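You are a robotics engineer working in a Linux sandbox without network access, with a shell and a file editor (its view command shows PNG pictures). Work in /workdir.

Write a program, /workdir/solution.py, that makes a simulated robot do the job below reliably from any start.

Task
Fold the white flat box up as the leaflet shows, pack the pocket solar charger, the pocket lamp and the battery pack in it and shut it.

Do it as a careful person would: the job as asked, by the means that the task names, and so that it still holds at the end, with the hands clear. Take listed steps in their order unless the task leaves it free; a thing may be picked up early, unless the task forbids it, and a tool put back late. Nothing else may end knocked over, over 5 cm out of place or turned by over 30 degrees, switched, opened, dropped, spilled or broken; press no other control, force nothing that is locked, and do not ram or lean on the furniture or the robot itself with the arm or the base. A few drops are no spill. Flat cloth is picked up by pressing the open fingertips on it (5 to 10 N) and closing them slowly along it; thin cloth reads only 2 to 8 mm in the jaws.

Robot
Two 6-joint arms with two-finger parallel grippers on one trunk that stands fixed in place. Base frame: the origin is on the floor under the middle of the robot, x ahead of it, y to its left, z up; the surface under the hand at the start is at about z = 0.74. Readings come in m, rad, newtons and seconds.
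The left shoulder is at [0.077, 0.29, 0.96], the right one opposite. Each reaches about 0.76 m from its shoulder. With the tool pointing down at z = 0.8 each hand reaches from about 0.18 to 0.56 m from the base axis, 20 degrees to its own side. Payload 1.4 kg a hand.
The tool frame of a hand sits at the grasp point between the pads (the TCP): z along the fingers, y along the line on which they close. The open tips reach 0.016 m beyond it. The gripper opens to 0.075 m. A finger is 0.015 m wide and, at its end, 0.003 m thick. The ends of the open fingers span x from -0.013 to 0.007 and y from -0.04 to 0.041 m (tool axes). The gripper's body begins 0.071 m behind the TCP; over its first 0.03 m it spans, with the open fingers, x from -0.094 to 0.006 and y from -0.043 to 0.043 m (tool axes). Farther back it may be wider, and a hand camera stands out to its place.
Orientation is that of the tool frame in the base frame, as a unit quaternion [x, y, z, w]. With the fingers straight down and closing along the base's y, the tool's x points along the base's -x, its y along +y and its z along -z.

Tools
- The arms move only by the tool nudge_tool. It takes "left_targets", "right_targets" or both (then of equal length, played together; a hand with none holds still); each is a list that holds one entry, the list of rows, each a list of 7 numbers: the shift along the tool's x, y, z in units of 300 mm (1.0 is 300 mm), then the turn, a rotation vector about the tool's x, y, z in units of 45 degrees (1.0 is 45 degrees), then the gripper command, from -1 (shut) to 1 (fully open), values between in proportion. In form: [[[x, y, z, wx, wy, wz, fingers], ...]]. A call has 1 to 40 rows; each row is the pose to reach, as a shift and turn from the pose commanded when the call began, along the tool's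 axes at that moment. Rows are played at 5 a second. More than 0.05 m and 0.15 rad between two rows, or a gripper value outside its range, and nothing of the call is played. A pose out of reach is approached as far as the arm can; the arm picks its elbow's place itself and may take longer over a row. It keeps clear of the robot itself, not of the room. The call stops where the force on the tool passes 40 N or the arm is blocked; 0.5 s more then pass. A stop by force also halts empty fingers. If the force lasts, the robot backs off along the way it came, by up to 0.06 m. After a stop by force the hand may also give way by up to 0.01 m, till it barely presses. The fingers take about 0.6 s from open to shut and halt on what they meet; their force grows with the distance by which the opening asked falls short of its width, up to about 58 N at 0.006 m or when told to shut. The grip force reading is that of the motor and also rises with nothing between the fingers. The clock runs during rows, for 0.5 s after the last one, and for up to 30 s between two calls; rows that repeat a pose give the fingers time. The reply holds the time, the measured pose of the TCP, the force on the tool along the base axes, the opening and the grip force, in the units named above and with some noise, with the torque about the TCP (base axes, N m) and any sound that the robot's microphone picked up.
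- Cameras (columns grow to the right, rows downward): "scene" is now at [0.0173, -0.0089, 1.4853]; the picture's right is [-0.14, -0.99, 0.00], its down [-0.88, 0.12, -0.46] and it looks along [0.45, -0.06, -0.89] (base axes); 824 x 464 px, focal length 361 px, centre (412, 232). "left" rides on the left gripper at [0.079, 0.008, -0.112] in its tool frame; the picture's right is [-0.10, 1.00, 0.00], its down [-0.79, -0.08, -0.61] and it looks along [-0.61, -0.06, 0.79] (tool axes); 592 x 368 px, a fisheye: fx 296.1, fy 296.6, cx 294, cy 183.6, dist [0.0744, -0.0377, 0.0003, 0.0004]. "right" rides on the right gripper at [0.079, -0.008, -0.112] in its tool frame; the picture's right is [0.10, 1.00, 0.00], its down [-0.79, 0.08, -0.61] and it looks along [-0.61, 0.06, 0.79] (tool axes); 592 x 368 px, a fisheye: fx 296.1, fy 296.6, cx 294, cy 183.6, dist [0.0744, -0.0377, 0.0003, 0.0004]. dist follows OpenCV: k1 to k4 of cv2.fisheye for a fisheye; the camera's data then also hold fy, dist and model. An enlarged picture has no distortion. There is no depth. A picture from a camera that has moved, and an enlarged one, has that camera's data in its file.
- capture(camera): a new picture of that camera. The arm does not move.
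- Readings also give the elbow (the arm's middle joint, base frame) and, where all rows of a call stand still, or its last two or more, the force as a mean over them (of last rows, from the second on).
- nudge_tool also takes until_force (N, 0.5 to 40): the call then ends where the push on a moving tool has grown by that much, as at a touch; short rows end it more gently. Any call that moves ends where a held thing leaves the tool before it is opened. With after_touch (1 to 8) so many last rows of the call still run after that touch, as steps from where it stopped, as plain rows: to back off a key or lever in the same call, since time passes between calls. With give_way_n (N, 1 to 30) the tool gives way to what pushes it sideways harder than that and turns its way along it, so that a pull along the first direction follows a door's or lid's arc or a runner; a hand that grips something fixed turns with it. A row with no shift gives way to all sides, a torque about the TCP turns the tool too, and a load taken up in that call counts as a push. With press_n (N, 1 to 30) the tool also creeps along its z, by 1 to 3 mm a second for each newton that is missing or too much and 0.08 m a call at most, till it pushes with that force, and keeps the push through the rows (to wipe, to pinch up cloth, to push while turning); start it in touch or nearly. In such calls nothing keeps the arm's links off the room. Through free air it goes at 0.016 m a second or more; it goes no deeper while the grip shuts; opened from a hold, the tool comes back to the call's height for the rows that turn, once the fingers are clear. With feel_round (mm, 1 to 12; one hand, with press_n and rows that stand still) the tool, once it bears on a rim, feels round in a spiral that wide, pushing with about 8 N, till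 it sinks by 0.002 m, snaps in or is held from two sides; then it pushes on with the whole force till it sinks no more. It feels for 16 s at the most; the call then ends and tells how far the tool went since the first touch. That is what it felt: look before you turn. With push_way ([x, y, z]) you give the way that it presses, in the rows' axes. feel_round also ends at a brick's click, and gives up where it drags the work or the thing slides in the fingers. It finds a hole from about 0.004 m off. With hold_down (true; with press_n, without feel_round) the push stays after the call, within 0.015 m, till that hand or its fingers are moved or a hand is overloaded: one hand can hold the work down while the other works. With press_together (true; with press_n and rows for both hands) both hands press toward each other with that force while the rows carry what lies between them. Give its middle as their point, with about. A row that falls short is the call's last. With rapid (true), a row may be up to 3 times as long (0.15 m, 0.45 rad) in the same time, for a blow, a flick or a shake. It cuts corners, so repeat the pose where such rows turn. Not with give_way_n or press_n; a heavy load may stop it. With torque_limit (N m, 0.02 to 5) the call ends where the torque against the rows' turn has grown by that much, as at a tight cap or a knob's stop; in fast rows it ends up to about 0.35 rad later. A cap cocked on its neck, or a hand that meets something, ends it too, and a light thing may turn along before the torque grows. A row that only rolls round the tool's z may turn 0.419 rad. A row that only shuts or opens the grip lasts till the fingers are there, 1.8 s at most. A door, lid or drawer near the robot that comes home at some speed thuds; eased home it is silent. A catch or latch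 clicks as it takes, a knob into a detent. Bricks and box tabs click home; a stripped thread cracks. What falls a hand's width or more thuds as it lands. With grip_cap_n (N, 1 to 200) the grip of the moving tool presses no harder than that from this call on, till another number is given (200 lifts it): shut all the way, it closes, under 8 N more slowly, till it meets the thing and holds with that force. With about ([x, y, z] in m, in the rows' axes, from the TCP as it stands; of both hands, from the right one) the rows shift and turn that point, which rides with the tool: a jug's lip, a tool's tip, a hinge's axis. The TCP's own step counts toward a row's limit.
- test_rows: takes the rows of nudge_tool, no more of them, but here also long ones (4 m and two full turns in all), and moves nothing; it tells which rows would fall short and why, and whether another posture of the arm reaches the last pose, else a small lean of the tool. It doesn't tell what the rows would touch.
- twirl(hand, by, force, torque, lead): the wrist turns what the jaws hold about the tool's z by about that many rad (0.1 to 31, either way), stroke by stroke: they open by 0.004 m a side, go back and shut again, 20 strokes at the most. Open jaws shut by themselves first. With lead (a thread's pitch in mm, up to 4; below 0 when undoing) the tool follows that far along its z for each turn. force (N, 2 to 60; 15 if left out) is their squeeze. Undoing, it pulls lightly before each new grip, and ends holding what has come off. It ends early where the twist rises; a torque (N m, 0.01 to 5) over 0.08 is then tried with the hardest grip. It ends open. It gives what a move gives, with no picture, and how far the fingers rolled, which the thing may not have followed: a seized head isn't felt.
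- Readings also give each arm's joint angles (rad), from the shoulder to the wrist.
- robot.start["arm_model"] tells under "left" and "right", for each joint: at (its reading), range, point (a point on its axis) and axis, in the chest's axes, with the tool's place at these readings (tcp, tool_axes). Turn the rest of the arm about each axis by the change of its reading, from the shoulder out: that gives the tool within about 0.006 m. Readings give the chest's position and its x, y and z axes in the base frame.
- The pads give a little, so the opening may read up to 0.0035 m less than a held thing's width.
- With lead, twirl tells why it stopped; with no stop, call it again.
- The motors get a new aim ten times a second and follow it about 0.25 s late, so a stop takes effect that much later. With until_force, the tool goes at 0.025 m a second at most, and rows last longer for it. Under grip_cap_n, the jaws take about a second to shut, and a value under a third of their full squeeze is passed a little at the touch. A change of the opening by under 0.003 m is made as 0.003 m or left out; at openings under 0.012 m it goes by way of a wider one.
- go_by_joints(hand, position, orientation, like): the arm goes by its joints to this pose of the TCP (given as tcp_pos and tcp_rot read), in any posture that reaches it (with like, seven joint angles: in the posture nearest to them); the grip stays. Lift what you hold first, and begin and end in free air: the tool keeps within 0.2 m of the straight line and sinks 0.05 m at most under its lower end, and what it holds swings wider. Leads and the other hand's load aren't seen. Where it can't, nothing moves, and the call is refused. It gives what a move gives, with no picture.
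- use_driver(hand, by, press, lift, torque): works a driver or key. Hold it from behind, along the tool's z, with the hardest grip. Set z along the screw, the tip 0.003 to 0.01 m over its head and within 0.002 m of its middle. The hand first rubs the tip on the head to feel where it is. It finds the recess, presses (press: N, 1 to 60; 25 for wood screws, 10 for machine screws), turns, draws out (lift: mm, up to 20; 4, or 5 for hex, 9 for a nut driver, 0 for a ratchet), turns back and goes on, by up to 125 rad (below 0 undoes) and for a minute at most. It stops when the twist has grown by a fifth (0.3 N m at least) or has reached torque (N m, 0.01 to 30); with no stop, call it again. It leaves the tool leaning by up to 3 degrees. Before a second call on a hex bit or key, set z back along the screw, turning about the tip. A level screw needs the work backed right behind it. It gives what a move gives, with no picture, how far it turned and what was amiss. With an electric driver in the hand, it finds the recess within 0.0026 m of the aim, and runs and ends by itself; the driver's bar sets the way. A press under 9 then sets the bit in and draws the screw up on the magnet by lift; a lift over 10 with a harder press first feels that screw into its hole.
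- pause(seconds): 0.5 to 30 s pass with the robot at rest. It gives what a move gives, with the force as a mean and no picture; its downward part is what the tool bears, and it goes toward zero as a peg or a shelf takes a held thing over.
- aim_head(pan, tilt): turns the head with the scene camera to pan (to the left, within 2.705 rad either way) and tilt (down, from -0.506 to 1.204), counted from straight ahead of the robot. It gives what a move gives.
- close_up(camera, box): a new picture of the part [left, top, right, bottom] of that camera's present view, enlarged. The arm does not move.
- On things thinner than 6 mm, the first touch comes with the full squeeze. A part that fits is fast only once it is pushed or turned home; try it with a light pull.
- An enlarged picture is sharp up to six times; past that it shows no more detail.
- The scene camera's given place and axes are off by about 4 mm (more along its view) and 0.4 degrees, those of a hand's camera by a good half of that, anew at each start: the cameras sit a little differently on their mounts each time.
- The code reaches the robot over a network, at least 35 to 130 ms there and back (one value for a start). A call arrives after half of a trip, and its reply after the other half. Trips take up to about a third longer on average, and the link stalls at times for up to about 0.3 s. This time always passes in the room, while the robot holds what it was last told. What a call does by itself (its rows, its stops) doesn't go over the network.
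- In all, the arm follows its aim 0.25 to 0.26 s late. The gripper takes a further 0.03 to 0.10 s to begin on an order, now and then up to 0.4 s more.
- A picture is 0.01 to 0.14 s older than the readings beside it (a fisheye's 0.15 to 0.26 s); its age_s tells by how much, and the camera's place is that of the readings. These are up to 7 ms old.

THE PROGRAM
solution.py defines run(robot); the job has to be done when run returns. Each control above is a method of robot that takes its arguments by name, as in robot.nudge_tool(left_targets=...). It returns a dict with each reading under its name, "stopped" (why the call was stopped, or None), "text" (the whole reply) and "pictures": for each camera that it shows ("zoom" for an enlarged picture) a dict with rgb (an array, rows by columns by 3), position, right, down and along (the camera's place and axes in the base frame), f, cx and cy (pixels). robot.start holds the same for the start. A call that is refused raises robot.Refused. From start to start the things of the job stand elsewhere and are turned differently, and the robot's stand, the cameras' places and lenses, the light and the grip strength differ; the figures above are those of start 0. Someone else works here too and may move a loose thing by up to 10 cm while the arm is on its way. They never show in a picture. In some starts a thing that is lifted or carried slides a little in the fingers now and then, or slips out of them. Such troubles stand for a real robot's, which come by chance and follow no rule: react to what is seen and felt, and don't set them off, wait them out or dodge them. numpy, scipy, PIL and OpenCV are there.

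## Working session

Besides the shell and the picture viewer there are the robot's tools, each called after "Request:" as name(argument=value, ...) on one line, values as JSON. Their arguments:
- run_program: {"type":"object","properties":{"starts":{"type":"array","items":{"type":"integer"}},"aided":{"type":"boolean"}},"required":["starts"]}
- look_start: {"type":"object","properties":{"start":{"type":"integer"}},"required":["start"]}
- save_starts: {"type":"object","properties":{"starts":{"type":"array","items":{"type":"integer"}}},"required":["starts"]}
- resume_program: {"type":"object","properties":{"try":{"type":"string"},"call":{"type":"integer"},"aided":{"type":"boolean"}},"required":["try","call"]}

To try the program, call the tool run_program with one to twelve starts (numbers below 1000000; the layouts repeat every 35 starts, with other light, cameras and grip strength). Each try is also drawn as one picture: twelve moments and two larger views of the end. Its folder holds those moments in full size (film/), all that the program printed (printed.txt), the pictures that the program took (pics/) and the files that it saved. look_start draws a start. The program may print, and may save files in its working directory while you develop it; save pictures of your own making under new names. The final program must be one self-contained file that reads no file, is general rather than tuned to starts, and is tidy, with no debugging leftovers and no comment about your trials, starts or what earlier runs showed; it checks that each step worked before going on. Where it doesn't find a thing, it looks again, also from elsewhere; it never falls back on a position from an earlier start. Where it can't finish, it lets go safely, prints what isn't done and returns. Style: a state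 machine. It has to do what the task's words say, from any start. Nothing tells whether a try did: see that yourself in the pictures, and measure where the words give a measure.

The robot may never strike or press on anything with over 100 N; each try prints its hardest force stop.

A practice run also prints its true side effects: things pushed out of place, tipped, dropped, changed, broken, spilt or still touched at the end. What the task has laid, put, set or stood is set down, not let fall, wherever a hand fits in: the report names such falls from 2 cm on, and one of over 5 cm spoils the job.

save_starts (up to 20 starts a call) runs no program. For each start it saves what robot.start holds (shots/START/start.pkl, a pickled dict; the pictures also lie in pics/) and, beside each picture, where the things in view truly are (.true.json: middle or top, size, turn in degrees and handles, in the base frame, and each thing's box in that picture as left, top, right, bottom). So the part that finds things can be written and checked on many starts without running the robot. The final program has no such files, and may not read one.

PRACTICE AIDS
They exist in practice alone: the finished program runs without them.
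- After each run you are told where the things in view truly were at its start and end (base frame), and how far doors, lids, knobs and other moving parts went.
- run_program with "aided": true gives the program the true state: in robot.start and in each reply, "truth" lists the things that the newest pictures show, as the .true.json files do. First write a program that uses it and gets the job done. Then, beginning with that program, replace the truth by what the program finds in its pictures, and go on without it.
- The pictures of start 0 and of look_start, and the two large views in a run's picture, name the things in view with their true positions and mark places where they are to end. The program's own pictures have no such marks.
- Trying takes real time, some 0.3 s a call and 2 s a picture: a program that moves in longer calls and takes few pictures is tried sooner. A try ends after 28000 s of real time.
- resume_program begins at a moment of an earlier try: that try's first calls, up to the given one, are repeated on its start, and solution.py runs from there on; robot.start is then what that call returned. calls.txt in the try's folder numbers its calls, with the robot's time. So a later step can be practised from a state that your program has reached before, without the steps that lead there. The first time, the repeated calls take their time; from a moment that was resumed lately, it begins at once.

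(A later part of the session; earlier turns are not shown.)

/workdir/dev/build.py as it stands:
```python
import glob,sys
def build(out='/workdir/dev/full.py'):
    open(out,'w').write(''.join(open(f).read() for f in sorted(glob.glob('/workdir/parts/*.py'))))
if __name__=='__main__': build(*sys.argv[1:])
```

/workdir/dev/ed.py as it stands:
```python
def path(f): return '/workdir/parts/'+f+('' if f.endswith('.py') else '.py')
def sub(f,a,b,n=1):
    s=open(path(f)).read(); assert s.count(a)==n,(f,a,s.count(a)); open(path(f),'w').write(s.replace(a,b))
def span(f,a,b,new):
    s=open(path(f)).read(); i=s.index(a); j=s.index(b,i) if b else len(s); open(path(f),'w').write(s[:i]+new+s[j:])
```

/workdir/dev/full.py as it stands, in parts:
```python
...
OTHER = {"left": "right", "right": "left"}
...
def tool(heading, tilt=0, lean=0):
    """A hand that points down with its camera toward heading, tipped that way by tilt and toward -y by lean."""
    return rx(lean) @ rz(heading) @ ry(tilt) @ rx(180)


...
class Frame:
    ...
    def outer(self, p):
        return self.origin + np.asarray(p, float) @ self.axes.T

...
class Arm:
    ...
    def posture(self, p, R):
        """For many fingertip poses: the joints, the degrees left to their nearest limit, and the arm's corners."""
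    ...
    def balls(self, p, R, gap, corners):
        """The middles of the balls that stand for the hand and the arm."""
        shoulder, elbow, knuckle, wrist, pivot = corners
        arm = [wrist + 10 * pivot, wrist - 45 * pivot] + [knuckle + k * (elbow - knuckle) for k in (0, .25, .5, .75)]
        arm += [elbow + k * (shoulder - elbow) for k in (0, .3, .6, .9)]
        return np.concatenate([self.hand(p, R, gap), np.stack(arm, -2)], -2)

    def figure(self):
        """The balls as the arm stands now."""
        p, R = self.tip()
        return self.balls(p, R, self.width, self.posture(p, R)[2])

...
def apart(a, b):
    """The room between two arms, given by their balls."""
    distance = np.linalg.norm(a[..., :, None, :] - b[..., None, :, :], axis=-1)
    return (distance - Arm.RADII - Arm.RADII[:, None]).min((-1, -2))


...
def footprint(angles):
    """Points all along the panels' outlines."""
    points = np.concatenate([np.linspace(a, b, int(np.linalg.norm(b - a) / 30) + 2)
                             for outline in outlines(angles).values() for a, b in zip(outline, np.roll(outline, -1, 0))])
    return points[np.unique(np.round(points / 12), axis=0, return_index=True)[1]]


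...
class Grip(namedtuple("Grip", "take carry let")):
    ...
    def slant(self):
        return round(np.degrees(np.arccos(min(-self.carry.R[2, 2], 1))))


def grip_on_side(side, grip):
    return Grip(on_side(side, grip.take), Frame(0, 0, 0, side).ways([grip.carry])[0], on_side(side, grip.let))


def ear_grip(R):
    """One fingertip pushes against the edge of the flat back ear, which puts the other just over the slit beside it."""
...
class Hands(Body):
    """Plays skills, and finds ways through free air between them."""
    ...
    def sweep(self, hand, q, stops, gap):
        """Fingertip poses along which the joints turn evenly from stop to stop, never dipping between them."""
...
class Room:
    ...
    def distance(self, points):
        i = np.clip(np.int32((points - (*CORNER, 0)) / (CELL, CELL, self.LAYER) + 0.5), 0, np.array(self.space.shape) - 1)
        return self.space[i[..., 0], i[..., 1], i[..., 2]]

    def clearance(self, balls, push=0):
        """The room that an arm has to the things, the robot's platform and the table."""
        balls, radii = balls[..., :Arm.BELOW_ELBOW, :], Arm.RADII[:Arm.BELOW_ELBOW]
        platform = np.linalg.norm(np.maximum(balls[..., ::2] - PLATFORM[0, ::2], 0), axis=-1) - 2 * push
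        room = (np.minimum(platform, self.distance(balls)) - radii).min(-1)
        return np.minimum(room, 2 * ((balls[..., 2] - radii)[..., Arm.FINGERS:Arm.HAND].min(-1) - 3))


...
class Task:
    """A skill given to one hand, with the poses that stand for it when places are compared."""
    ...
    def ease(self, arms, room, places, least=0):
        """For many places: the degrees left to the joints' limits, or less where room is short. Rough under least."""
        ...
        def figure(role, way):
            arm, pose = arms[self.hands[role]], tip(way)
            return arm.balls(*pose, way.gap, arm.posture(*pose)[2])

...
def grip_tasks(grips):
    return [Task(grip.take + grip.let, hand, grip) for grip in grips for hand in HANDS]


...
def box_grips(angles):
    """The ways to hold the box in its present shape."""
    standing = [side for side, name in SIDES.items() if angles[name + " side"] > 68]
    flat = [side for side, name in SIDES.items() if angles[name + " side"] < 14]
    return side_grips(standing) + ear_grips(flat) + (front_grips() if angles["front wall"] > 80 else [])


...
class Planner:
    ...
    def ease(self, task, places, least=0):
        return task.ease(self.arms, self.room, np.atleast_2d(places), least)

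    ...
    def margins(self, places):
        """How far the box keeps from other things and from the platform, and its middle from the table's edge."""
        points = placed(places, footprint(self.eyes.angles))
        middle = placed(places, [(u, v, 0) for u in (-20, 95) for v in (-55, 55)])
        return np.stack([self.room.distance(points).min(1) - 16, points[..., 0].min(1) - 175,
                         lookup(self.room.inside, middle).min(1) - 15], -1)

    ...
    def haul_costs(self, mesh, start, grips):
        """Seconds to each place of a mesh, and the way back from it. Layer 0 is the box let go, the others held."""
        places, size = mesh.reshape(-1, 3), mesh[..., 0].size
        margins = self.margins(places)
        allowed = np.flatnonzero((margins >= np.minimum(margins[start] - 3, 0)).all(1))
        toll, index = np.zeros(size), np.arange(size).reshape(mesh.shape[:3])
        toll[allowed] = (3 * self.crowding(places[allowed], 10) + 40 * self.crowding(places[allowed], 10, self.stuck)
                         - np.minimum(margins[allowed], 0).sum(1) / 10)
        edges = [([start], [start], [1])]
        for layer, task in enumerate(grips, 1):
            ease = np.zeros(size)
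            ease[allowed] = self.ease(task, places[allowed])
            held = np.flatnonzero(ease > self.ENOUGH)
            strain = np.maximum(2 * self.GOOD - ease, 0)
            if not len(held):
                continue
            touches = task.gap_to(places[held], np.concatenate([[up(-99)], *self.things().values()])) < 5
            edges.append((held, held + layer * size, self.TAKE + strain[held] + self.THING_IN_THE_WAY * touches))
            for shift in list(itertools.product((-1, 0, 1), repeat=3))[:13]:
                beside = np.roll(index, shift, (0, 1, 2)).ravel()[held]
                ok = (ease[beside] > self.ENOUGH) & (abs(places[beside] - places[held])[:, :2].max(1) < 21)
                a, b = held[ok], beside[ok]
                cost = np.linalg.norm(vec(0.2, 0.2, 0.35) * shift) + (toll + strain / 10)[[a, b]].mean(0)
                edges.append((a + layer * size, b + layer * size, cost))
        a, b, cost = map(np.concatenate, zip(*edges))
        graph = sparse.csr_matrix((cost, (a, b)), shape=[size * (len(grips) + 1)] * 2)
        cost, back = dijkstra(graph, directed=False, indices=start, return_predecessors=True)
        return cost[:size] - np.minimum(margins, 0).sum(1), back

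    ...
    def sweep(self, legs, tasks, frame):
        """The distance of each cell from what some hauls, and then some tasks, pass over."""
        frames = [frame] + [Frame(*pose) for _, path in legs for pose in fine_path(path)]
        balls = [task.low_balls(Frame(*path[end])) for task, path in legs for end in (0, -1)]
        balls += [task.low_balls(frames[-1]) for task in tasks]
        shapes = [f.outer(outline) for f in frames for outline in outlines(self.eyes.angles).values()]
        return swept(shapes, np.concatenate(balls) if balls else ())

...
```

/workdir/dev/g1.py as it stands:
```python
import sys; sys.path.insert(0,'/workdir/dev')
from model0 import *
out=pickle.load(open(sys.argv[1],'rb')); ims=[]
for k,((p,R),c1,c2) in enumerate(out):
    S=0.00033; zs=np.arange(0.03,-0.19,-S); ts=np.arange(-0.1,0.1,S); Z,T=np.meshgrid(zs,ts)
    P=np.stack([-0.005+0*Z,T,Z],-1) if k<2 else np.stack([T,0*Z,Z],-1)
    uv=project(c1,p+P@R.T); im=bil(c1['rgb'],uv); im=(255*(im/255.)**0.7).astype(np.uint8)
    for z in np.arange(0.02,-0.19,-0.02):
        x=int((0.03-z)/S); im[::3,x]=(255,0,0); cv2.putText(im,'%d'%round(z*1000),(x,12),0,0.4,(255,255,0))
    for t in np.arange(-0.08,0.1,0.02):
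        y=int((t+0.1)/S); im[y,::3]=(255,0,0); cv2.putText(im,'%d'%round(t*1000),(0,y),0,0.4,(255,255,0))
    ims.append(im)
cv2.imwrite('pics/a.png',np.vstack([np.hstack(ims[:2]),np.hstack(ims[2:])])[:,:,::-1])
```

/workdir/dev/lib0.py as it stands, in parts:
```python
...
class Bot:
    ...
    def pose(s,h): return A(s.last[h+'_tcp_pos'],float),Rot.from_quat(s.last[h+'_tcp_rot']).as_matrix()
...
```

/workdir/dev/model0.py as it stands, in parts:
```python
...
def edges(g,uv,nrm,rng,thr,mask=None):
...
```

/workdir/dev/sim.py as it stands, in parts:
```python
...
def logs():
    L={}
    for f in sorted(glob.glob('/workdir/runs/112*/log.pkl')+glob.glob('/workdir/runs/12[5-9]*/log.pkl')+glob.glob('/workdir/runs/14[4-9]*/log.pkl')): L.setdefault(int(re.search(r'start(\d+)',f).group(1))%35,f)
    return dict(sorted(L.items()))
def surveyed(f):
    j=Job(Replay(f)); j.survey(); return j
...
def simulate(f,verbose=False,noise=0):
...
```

View /workdir/pics/plan18.png

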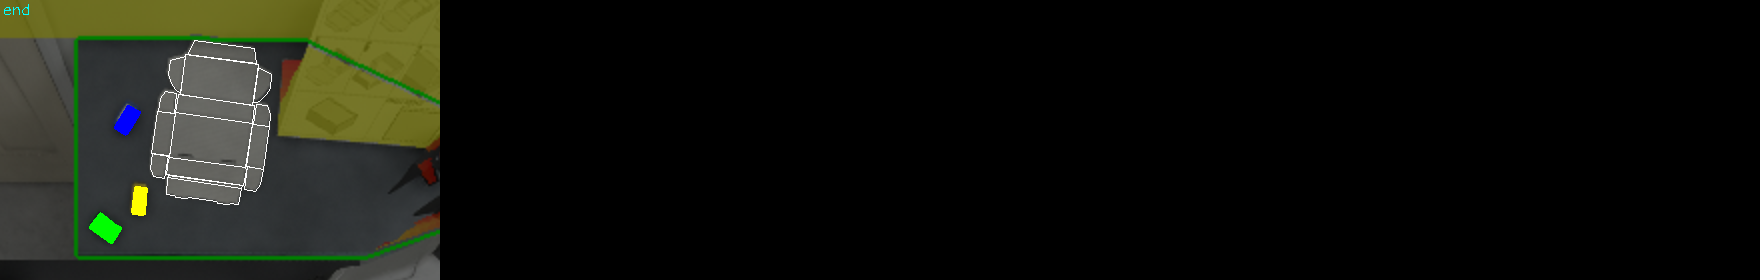

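View /workdir/pics/plan13.png

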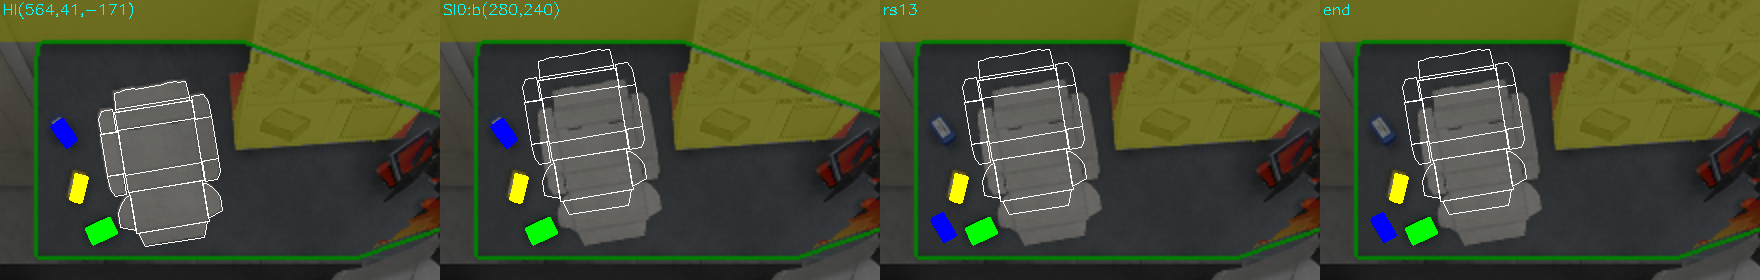

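```bash
cd /workdir; cat parts/20_skills.py
```

```text
# ---------------------------------------------------------------------------------------------------- the skills
# A skill is a list of beats in the frame of the box. One hand works and the other may hold.

class Beat:
    """Ways for the working and the holding hand, played together, and what follows them.

    step: the longest stride. settle: the hands are in free air and correct their place. wait: seconds for a crease
    to take its set. jaws: the least and the most that the moved hand's jaws must read. leave: that hand goes to rest.
    clicked: the beat is only played if the tabs have (True) or have not (False) been heard to click.
    """

    def __init__(self, work=(), hold=(), step=45, settle=False, wait=0, jaws=None, leave=False, clicked=None):
        self.ways = ([Way(*w) for w in work], [Way(*w) for w in hold])
        self.step, self.settle, self.wait, self.jaws = step, settle, wait, jaws
        self.leave, self.clicked = leave, clicked

    def but(self, work, hold):
        return Beat(work, hold, self.step, self.settle, self.wait, self.jaws, self.leave, self.clicked)


def within(frame, beats):
    return [b.but(*map(frame.ways, b.ways)) for b in beats]


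def on_side(side, beats):
    """Skills are written for the box's right side (-1) and mirrored for its left (1)."""
    return within(Frame(0, 0, 0, side), beats)


def by_holder(beats):
    return [b.but(*b.ways[::-1]) for b in beats]


def still(rows, gap=None, force=(0, 0, 0)):
    return [(None, None, gap, force)] * rows


def drop(R, gap):
    """How far the lowest corner of the fingers lies under their middle."""
    return -min(R[2] @ (x, y, 0) for x in (-13, 7) for y in (-gap / 2 - 3, gap / 2 + 3))


def set_of(bent):
    """The angle that a crease springs back to."""
    return 0.62 * (bent - 12)


CARD, DOUBLE_WALL, EAR = (1.0, 4.5), (8.1, 12.5), (36.8, 41)
LIGHTLY = 7.4


class Grip(namedtuple("Grip", "take carry let")):
    """The beats that take hold of something, the pose that carries it, and the beats that let it go."""

    def slant(self):
        return round(np.degrees(np.arccos(min(-self.carry.R[2, 2], 1))))


def grip_on_side(side, grip):
    return Grip(on_side(side, grip.take), Frame(0, 0, 0, side).ways([grip.carry])[0], on_side(side, grip.let))


def ear_grip(R):
    """One fingertip pushes against the edge of the flat back ear, which puts the other just over the slit beside it."""
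    def outer_finger(v, z, lean, force=(0, 0, 0)):
        return vec(74, v, z + drop(R, 0)) + rx(lean) @ vec(0, 20, 0), rx(lean) @ R, 40, force

    p = vec(74, -119.8, drop(R, 0))
    take = [Beat([outer_finger(-147, 90, 8), outer_finger(-147, 12, 8)], settle=True),
            Beat([outer_finger(-147, 2, 8), outer_finger(-147, 0, 8, up(-3))], step=4),
            Beat([outer_finger(-131, 0, 8, (0, 1.8, -2.5))], step=3),
            Beat([outer_finger(-130, 0, 4, (0, 1.8, -4)), outer_finger(-129, 0, 1.5, (0, 1.8, -7))]
                 + [outer_finger(-129, 0, -1, (0, 1.5, -10))] * 3 + still(3, 35.5, up(-8)), jaws=EAR)]
    return Grip(take, Way(p + up(1), R, 35.5, up(-1)), [Beat([(p, None, 42), (), (), (p + up(90),)])])


def wall_grip(u, v, R, jaws):
    """A pinch on an upright wall of the tray."""
    p, shut = vec(u, v, 27), LIGHTLY * (jaws == DOUBLE_WALL)
    take = [Beat([(p + up(70), R, 36), (p + up(32),)], settle=True), Beat([(p,)] + still(4, shut), step=16, jaws=jaws)]
    return Grip(take, Way(p + up(1.5), R, shut), [Beat([(p,), ()] + still(3, 36) + [(p + up(70),)])])


def ear_grips(sides):
    return [grip_on_side(side, ear_grip(tool(heading, tilt)))
            for side in sides for heading in (0, 180) for tilt in (12, 28)]


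def side_grips(sides):
    return [grip_on_side(side, wall_grip(0, -97, tool(heading, tilt), CARD))
            for side in sides for heading in (0, 180) for tilt in (5, 28)]


def front_grips():
    return [wall_grip(-53, v, tool(heading, tilt), DOUBLE_WALL)
            for v in (-60, 60) for heading in (-90, 90) for tilt in (5, 28)]


def pinch_fold(start, top, heading, tilt):
    """Bend a pinched panel, whose crease is the x axis and which lies toward -y when flat, and let it go."""
    def at(angle, gap=0, push=2):
        return (0, -16 * cosd(angle), 1.5 + 16 * sind(angle)), tool(heading, tilt, 90 - angle), gap, up(-push)

    def arc(a, b):
        return np.linspace(a, b, int(abs(b - a) / 15) + 2)[1:]

    rest = set_of(top) + 2
    return [Beat([at(a) for a in arc(start, top)], wait=2.5),
            Beat([at(a, 0, 1) for a in arc(top, rest)] + [at(rest, 0, 0), at(rest, 30, 0), ()]
                 + [((0, -60 * cosd(rest), 60 * sind(rest)),), ((0, -60 * cosd(rest), 100),)])]


def fold_side(heading, tilt, holder, prise):
    """Prise a side up by its back ear and then, with the floor held down, push it far enough over to stand."""
    floor, crease, R = vec(-30, 55, 3), vec(0, -96.5, 1.5), tool(heading, tilt, 35)
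    grip, low = ear_grip(tool(heading, tilt)), 5 + drop(R, 0)

    def rolled(a, gap=grip.carry.gap, back=0):
        return crease + rx(-a) @ (grip.carry.p - crease + up(back - 1)), rx(-a) @ grip.carry.R, gap, up(-1)

    def pushed(a, push):
        n = vec(0, sind(a), cosd(a))
        return crease + 33 * vec(0, -cosd(a), sind(a)) - 4.5 * n, R, 0, push * n

    holder = ry(tilt * cosd(heading)) @ rx(-22) @ tool(holder)
    beats = [Beat((), [(floor + (0, 30, 95), holder, 0), (floor + up(12),)], settle=True),
             Beat((), [(floor,), (floor, None, 0, (0, -2, -12))], step=4)]
    if prise:
        beats = (grip.take + [Beat([rolled(a) for a in (0, 13, 26, 39, 52)], wait=1.5), Beat([rolled(36), rolled(22)])]
                 + beats + [Beat([rolled(22, 42)] * 3 + [rolled(22, 42, 55)])])
    return beats + [
        Beat([((0, -160, 85), tool(heading, tilt, 15), 0), ((0, -160, low), R)], settle=True),
        Beat([((0, -131, low),)] + [pushed(a, 3) for a in range(30, 140, 15)] + [pushed(150, p) for p in (7, 11, 14)],
             step=12, wait=4.5),
        Beat([pushed(a, 0) for a in (145, 120, 90)] + [((0, -125, 40),), ((0, -125, 95), tool(heading, tilt, 15))],
             [(floor,), (floor,), (floor + (0, 30, 95),)], step=25)]


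def fold_ears(grip, angles, tilt):
    """With the other side held, take each ear by its faces and turn it round its crease. End -1 is the front."""
    beats = by_holder(grip.take + [Beat([(*grip.carry[:3], up(-5))])])
    for end, start in angles.items():
        def at(a, gap, z=27):
            along = vec(end * cosd(a), sind(a), 0)
            return vec(end * 53.2, -97, z) + 36 * along, tool(90 + end * (90 + a), tilt), gap

        beats += [Beat([at(start, 40, 90), at(start, 40, 58)], settle=True),
                  Beat([at(start, 40)] + still(4, 0), step=16, jaws=CARD),
                  Beat([at(a, 0) for a in np.linspace(start, 152, 14)[1:]], wait=4),
                  Beat([at(a, 0) for a in (136, 120, 105, 90)] + [at(90, 24)] * 3 + [at(90, 24, 90)])]
    return beats + by_holder(grip.let)


def roll_front(wall, bend, grip, tilt, press):
    """Raise the front wall, roll its top and the inner wall over the ears and squeeze the tabs up to their slots.

    The wall starts at the angle wall, with the inner wall bent against it by bend. The finger nearer to the lid
    does the rolling. It backs off once, so that the ears, which the roll pushes inward, spring back.
    """
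    def hand(lean):
        return ry(-lean) @ tool(-90, tilt)

    def far_finger(p, lean, force, gap):
        return p - (gap / 2 + 1.5) * vec(cosd(lean), 0, sind(lean)), hand(lean), gap, force

    def rolled(a, b, gap, off=0):
        r, push, lean = (np.interp(a + b, (58, 88, 120, 140, 180), along)
                         for along in ((31.5, 24.5, 27, 29, 32), (2.6, 3, 5, 5.5, 6), (30, 30, 26, 24, 4)))
        n = vec(sind(a + b), 0, cosd(a + b))
        p = vec(-56.5 - 48.5 * cosd(a) - r * cosd(a + b), 0, 1.5 + 48.5 * sind(a) + r * sind(a + b))
        return far_finger(p - (2.5 + off) * n, lean, push * n * (off == 0), gap)

    def pressed(*ways):
        return [far_finger(vec(u, 0, z), 0, up(-push), gap) for u, z, push, gap in ways]

    def seat(gap):
        stroke = [((-53, 0, low + 14 - 4 * k), None, gap, up(-3.5 * k)) for k in (0, 1, 2, 3, 4, 4)]
        return Beat([((-53, 0, low + 14), None, 16)] * 3 + stroke, clicked=False)

    floor, holder = vec(12, 0, 3) + 12 * unit(press[:, 0] * (1, 1, 0)), ry(30) @ press
    graze, low, edge = 3 + drop(hand(35), 0), 7 + drop(hand(0), 0), vec(-49, 0, 49)
    flat, jaws = wall + bend < 18, 44 * (rolled(wall, bend, 44, 18)[0][2] > 22)
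    rise = [rolled(a, bend, jaws) for a in (12, 24, 36, 48, 58) if a > wall]
    roll = [Beat(rise or [rolled(wall, bend, jaws)], step=14),
            Beat([rolled(max(wall, 60 + gap / 20), bend, max(gap, jaws)) for gap in (8, 16, 25, 34, 44)]),
            Beat([rolled(max(wall, a), bend, 44) for a in (73, 86)] + [rolled(90, max(bend, 10), 44)], step=8),
            Beat([rolled(92, max(bend, b), 44 + b / 20) for b in (28, 48, 70, 90, 90)], step=6)]
    if flat:
        begin = by_holder(grip.take) + [
            Beat([((-180, -15, 100), hand(35), 0), ((-178, -15, 20),)], [(grip.carry.p + up(38),)], settle=True),
            Beat([((-170, -15, graze),), ((-138, -10, graze),)], step=10),
            Beat((), [grip.carry], step=10)] + by_holder(grip.let)
    elif wall + bend < 190:
        p, R = rolled(wall, bend, jaws, 18)[:2]
        begin = [Beat([(p + (-25, 0, 60), R, jaws), (np.maximum(p, (-np.inf, 0, 12)),)], settle=True)]
    else:
        begin, roll = [Beat(pressed((-23, 110, 0, 48), (-23, 70, 0, 48)), settle=True)], []
    return begin + within(Frame(5 * flat, 0, 0), [
        Beat((), [(floor + (15, 0, 85), holder, 0), (floor + up(10),)], settle=not flat),
        Beat((), [(floor,), (floor, None, 0, (-4, 0, -20))], step=4),
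        *roll,
        Beat(pressed((-23, 42, 8, 48), *[(-23, 38, 9, 48)] * 3), step=6),
        Beat(pressed((-29, 52, 4, 48), *[(-33, 55, 3, 48)] * 2), step=6),
        Beat(pressed((-23, 44, 7, 46), (-21, 34, 8, 43), (-20, 26, 9, 41), (-20, 20, 9, 40)), step=4),
        Beat(pressed((-23, 16, 7, 35), (-27, 12, 6, 30))
             + [((gap / 2 - 58, 0, low), None, gap, up(-5)) for gap in (25, 20, 15, 15)], step=4, jaws=(0, 21)),
        *[seat(gap) for gap in (9.4, 8.8, 8.2, 7.6, 9.2, 8.4, 0, 9.6, 9, 8.4, 7.8, 7)],
        Beat([((-53, 0, low + 8), None, 24)] * 3 + [((-53, 0, 80),)]),
        Beat((), [(floor,), (floor + (20, 0, 90),)], leave=True),
        Beat([(edge + up(25), tool(-90 + 50 * np.sign(tilt), tilt), 0), (), (edge + up(5),)], clicked=True),
        Beat([(edge,), (edge, None, 0, up(-24)), ()], step=4, clicked=True),
        Beat([(edge,), (edge + up(50),)], step=20, clicked=True)])


def fold_edge(grip, crease, top, heading, tilt):
    """One hand lifts the tray, so that the other gets a wing or the flap between its jaws and can bend it."""
    R = tool(heading, tilt, 42)
    low = 4.5 + drop(R, 54)
    beats = [Beat([((0, -62, 95), tool(heading, tilt, 20), 54), ((0, -58, low), R)], settle=True),
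             Beat([((0, -12, low),)], step=12),
             Beat([(None, None, gap) for gap in (40, 28, 16, 0, 0)], jaws=(1, 16)),
             Beat([((0, -16 * sind(42), 1.5 + 16 * cosd(42)),)], step=8)]
    reach, slide, close, lower = within(crease, beats)
    return (by_holder(grip.take)
            + [reach.but(reach.ways[0], [(grip.carry.p + up(27),)]), slide, close,
               lower.but(lower.ways[0], [(grip.carry.p - up(2),)]), Beat((), grip.let[0].ways[0], leave=True)]
            + within(crease, pinch_fold(48, top, heading, tilt)))


def on_lid(a, r, v, depth):
    """A point r from the lid's crease and depth under the lid, with the back wall up and the lid bent by a."""
    return vec(56.5, v, 46.5) + r * vec(-sind(a), 0, cosd(a)) + depth * into_lid(a)


def into_lid(a):
    return vec(-cosd(a), 0, -sind(a))


def down_lid(a):
    return vec(sind(a), 0, -cosd(a))


def astride(a, v, push, squeeze=0, bear=0, gap=62, roll=18):
    """One finger on the lid at v, the other down beside its right wing. Bearing on the crease keeps the tray put."""
    R = turn(np.radians(roll) * down_lid(a)) @ tool(0, 55 - 0.6 * a)
    return on_lid(a, 68, v, -3) + R[:, 1] * gap / 2, R, gap, push * into_lid(a) + bear * down_lid(a) + (0, squeeze, 0)


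def shut_lid(state, flap, tilt, front_tilt, plate_lean):
    """Raise the back wall and the lid, squeeze the wings in between the sides, tuck the flap in and press."""
    back_crease, front = vec(56.5, 0, 1.5), ry(-48) @ tool(-90, front_tilt)
    wall, holder = vec(-15, 96.5, 35), tool(180, 54)

    def behind(lean):
        return ry(lean) @ tool(-90, tilt)

    def by_flap(a, gap, out=0):
        p = vec(148.1, 0, 0) + (17 + out) * vec(cosd(flap), 0, sind(flap))
        return back_crease + ry(-a) @ p, behind(90 - flap - a), gap, ry(-a) @ up(1.5 * (a > 0))

    def under_lid(a):
        n = vec(-sind(a), 0, cosd(a))
        return back_crease + (110 * cosd(a), -50, 110 * sind(a)) - 5 * n, behind(40), 0, 1.5 * n

    def plate(a, v, squeeze=0):
        R = turn(-np.radians(np.interp(v, (95, 118), (14, 2))) * down_lid(a)) @ tool(180, plate_lean)
        return on_lid(a, 64, v, 16), R, 0, squeeze * ((0, -1, 0) + 0.5 * down_lid(a))

    def tuck(a, bend, push, r=24, clear=3):
        out = a + 90 + bend
        n = vec(-sind(out), 0, cosd(out))
        return on_lid(a, 103, 25, 0) + r * vec(cosd(out), 0, sind(out)) - clear * n, front, 0, push * n

    away = -holder[:, 2]
    over_wall = [(wall + 30 * away + up(50), holder, 30), (wall + 30 * away,)]
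    hold_wall = Beat((), [(wall,)] + still(4, 0) + still(2, 0, up(-9)), step=12, jaws=CARD)
    behind_lid = (on_lid(12, 66, -50, -3), behind(40), 0, 2 * into_lid(12))
    if state == "open":
        beats = [
            Beat([(by_flap(0, 36, 45)[0] + up(40), behind(90 - flap), 36), by_flap(0, 36, 34)], over_wall, settle=True),
            hold_wall,
            Beat([by_flap(0, 36)] + [by_flap(0, 0)] * 4, jaws=CARD),
            Beat([by_flap(a, 0) for a in (12, 24, 36, 50)], step=30, wait=1.5),
            Beat([by_flap(36, 0), by_flap(26, 0)] + [by_flap(26, 36)] * 3 + [by_flap(26, 36, 45)]
                 + [((250, -50, 140), behind(30), 0), ((250, -50, 14), behind(40)), ((180, -50, 14),)], step=35),
            Beat([under_lid(a) for a in (15, 30, 45, 60, 75, 90)] + [behind_lid], step=20)]
    elif state == "half raised":
        beats = [Beat([((250, -50, 140), behind(30), 0), ((250, -50, 14), behind(40))], over_wall, settle=True), hold_wall,
                 Beat([((180, -50, 14),)] + [under_lid(a) for a in (15, 30, 45, 60, 75, 90)] + [behind_lid], step=20)]
    else:
        beats = [Beat([((120, -50, 200), behind(40), 0), ((120, -50, 105),)], over_wall, settle=True), hold_wall,
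                 Beat([behind_lid], step=20)]
    beats += [
        Beat([astride(24, -52, 2, gap=gap, roll=-6) for gap in (0, 20, 40, 62)], step=20),
        Beat([astride(30, -52, 2.5, 0, 1)], wait=3),
        Beat([astride(26, -52, 1.5, 0, 1)],
             [(wall,)] + still(3, 24) + [(wall + 30 * away,), ((-50, 118, 76), plate(26, 118)[1])]),
        Beat((), [((-50, 124, 80), None, 0)] * 2),
        Beat((), [plate(26, 120)], step=20, settle=True),
        Beat([astride(26, -40, 1.5, 2, 1)] + [astride(28, -30, 2, 4.2, 2)] * 2,
             [plate(26, 107, 2)] + [plate(28, 96, 4.2)] * 2, step=6),
        *[Beat([astride(a, -29, 3, 5, 2)], [plate(a, 95, 5)], step=4) for a in (36, 45, 54, 62)],
        Beat([astride(62, -40, 3.5), astride(62, -52, 3.5)], [plate(62, 107), plate(62, 118)], step=10),
        Beat((), [((-55, 120, 110),), ((-110, 25, 110), front), tuck(59, 72, 0, clear=20)])]
    if state == "wings in":
        p, R, gap, _ = astride(48, -52, 0)
        beats = [Beat([(p + up(60), R, gap), (p + up(12),)], [((-110, 25, 130), front, 0)], settle=True),
                 Beat([astride(55, -52, 2), astride(62, -52, 3.5)], step=8), Beat((), [tuck(59, 65, 0, clear=20)])]
    return beats + [
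        Beat([astride(61, -52, 4, 0, -1)], [tuck(59, *x) for x in ((80, 0), (95, 1.5), (110, 2.5), (118, 3), (118, 3))],
             step=4),
        *[Beat([astride(a, -52, 5.5, 0, -2)], [tuck(a - 2, 115, 3, r)], step=4) for a, r in ((68, 24), (73, 24), (79, 20))],
        Beat((), [((-80, 25, 64),), ((-100, 25, 120),)], leave=True),
        Beat([astride(85, -52, 5), astride(90, -52, 8), astride(90, -52, 10)], step=6, wait=1),
        Beat([astride(90, -52, 0), ((0, -85, 120),)], step=20)]
```

```bash
cd /workdir/dev; cat > t1.py <<'E'
from sim import *
for k in (18,32):
    j=surveyed(logs()[k]); P=j.planner; pose=j.eyes.box.pose
    print(k,pose,P.margins(pose[None]))
    G=grip_tasks(box_grips(j.eyes.angles))
    print([ (t.worker[0],'%.0f'%P.ease(t,pose)[0]) for t in G])
    print(j.eyes.room.distance(j.eyes.box.outer(footprint(j.eyes.angles))).min())
E
OMP_NUM_THREADS=1 python3 t1.py
```

```text
18 [ 499.5 -127.    -8. ] [[ -1.9 163.1 140. ]]
[('l', '-19'), ('r', '-54'), ('l', '-23'), ('r', '-58'), ('l', '-10'), ('r', '-12'), ('l', '-10'), ('r', '-6'), ('l', '-43'), ('r', '-23'), ('l', '-49'), ('r', '-27'), ('l', '-10'), ('r', '-10'), ('l', '-10'), ('r', '-10')]
14.142136
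32 [ 396.  -242.   -98.7] [[33.2 66.2 70. ]]
[('l', '-38'), ('r', '-4'), ('l', '-44'), ('r', '-4'), ('l', '-10'), ('r', '-4'), ('l', '-10'), ('r', '-1'), ('l', '-16'), ('r', '-1'), ('l', '-23'), ('r', '-17'), ('l', '-10'), ('r', '-4'), ('l', '-10'), ('r', '0')]
49.24429
```

View /workdir/pics/plan32.png

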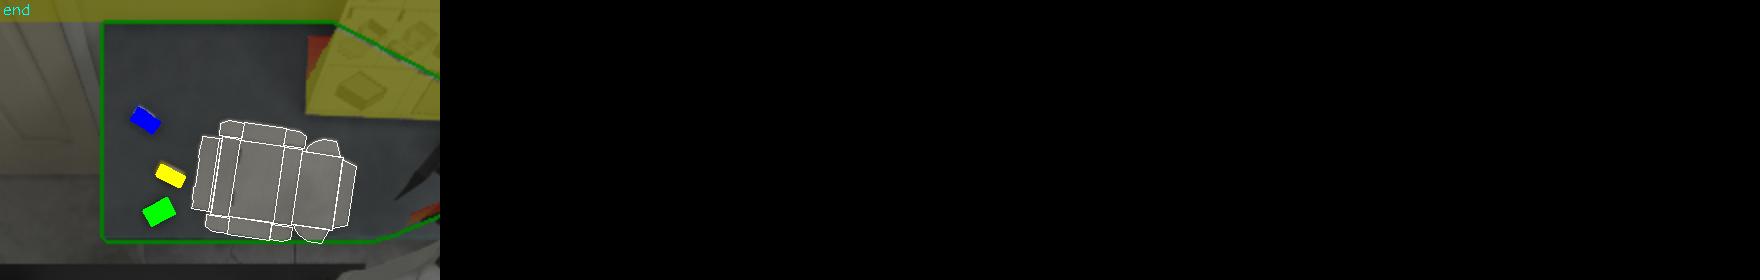

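```bash
cd /workdir/dev; grep -il "drag" *.py | head -20; grep -ih "drag" e*.py h*.py g1.py | cut -c1-220 | head -20; grep -l -i drag ../runs/*/printed.txt | head; cat > t1.py <<'E'
from sim import *
for k in (18,32,13,22):
    j=surveyed(logs()[k]); P=j.planner; pose=j.eyes.box.pose
    print(k,pose)
    for side in (-1,1):
      for hd in (0,180):
        for h in HANDS:
            e=[P.ease(Task(g.take+g.let,h,g),pose,-99)[0] for t in (0,6,12,20,28,36,44,52) for g in [grip_on_side(side,ear_grip(tool(hd,t)))]]
            if max(e)>-8: print(side,hd,h,np.round(e))
E
OMP_NUM_THREADS=1 python3 t1.py
```

```text
e13.py
e62.py
sk.py
    for v in (-15,-30,-45): b.M(left=[((0,v,3),RH,1,[0,-2,-6])],step=0.005); b.rep('left','drag','rs')
        p,R=eargrip(b,'right',-1,dv=dv,dyaw=dyaw); drag(b,'right',-1,p,R,to); b.go('right',[(p-vec(0,0,1),None,41),(),(),(p+vec(0,0,40),)]); b.rep('right','off','rbe','rs'); b.look(); b.find()
../runs/016_start63/printed.txt
../runs/017_start63/printed.txt
18 [ 499.5 -127.    -8. ]
-1 180 right [-16. -15. -16. -13.  -7.  -9.  -6.  -6.]
1 180 left [-10. -10. -10. -10. -10.   1.  13.   2.]
1 180 right [-10. -10. -10. -10. -10. -10.   5.   2.]
32 [ 396.  -242.   -98.7]
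-1 0 right [ -4.  -4.  -4.  -4.  -4.  -4.  -4. -12.]
-1 180 left [-10. -10. -10. -10. -10. -10.  -4.  -4.]
-1 180 right [ -4.  -4.  -4.  -4.  -4. -11. -21. -30.]
1 0 right [  8.   6.  -1. -14. -17. -17. -17. -14.]
1 180 right [-17. -17.  -5.   4.   0.  -5. -12. -26.]
13 [ 483.5    1.  -170.7]
-1 0 left [20. 20. 20. 20. 20. 20. 16.  2.]
-1 0 right [-10. -10. -10. -10.   7.  15.  16.   2.]
1 0 left [-14. -17. -14. -10. -10. -10. -10.  -1.]
1 0 right [-2.  1.  4.  1.  4.  6. 13.  2.]
22 [ 237.  -309.5  -45.7]
1 0 right [ -7. -11. -14. -19. -24. -29. -34. -39.]
1 180 left [-10. -10. -10. -10. -10. -10.   1.   2.]
1 180 right [20. 20. 20. 20. 20. 20. 20.  2.]
```

```bash
cd /workdir/dev; cat > t0.py <<'E'
from ed import *
sub('20_skills',"for side in sides for heading in (0, 180) for tilt in (12, 28)]","for side in sides for heading in (0, 180) for tilt in (12, 28, 3, 42)]")
sub('30_plan',"            edges.append((held, held + layer * size, self.TAKE + strain[held] + self.THING_IN_THE_WAY * touches))",
"""            cost = self.TAKE + strain[held] + self.THING_IN_THE_WAY * touches + max(task.grip.slant() - 30, 0)
            edges.append((held, held + layer * size, cost))""")
E
python3 t0.py; python3 build.py; cat > t1.py <<'E'
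from sim import *
import full
def route(self, hand, goal, over=110):
    try: return R0(self,hand,goal,over)
    except Trouble:
        arm, other = self.arms[hand], self.arms[OTHER[hand]].figure()
        print('from',arm.aim.p,np.degrees(arm.q),'to',goal.p,np.degrees(arm.posture(goal.p,goal.R)[0]),'other',self.arms[OTHER[hand]].aim.p)
        first=arm.q
        ways=self.sweep(hand,first,[goal],0); p, R = np.array([w.p for w in ways]), np.array([w.R for w in ways])
        _, joints, corners = arm.posture(p, R); balls = arm.balls(p, R, 50, corners)
        print(apart(balls,other),joints,self.room.clearance(balls),sep='\n')
        raise
R0=Hands.route; Hands.route=route
print(simulate(logs()[13])[1])
E
OMP_NUM_THREADS=1 python3 t1.py & OMP_NUM_THREADS=1 python3 sim.py 18 32; wait
```

```text
from [ 249.8 -465.   190. ] [-40.8   5.7 106.4  67.9  90.   -0.8] to [606.9 -38.   98. ] [20.4 54.7 61.5 24.8 74.8  9.3] other [471.5 144.6  12.7]
[406.7 403.3 393.5 353.6 308.6 259.3 206.4 151.3  97.3]
[24.9 29.7 28.8 26.3 23.8 21.3 18.9 16.4 13.8]
[ 67.2  42.   -8.  -38.  -38.  -38.  -38.  -26.9  30.1]
FAIL 59s cpu8 Hl(564,41,-171) Sl0:b(280,240) rs13 TROUBLE in fold: the right hand finds no free way
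18 ok 750s cpu31 Hl(380,-147,2) rs5 Sr0:l(280,-420) Hr(420,-67,-38) Sl30:b(620,160) ls14 re15 Hr(440,-87,62) le11 li8 lw16 Sl42:b(260,-300) f20 Hl(360,-47,32) rw13 sc20 l20 bp20 Hl(400,-47,52) l10
32 ok 749s cpu39 Sr0:l(480,-560) Sl0:s(300,80) Hr(476,-162,161) ls12 Sr42:b(480,-440) rs8 Hr(436,-142,-149) re11 Sr0:s(300,-440) Hr(436,-42,121) le19 li7 rw11 Hr(436,-42,71) lw12 f20 sc20 l20 bp20 l20
```

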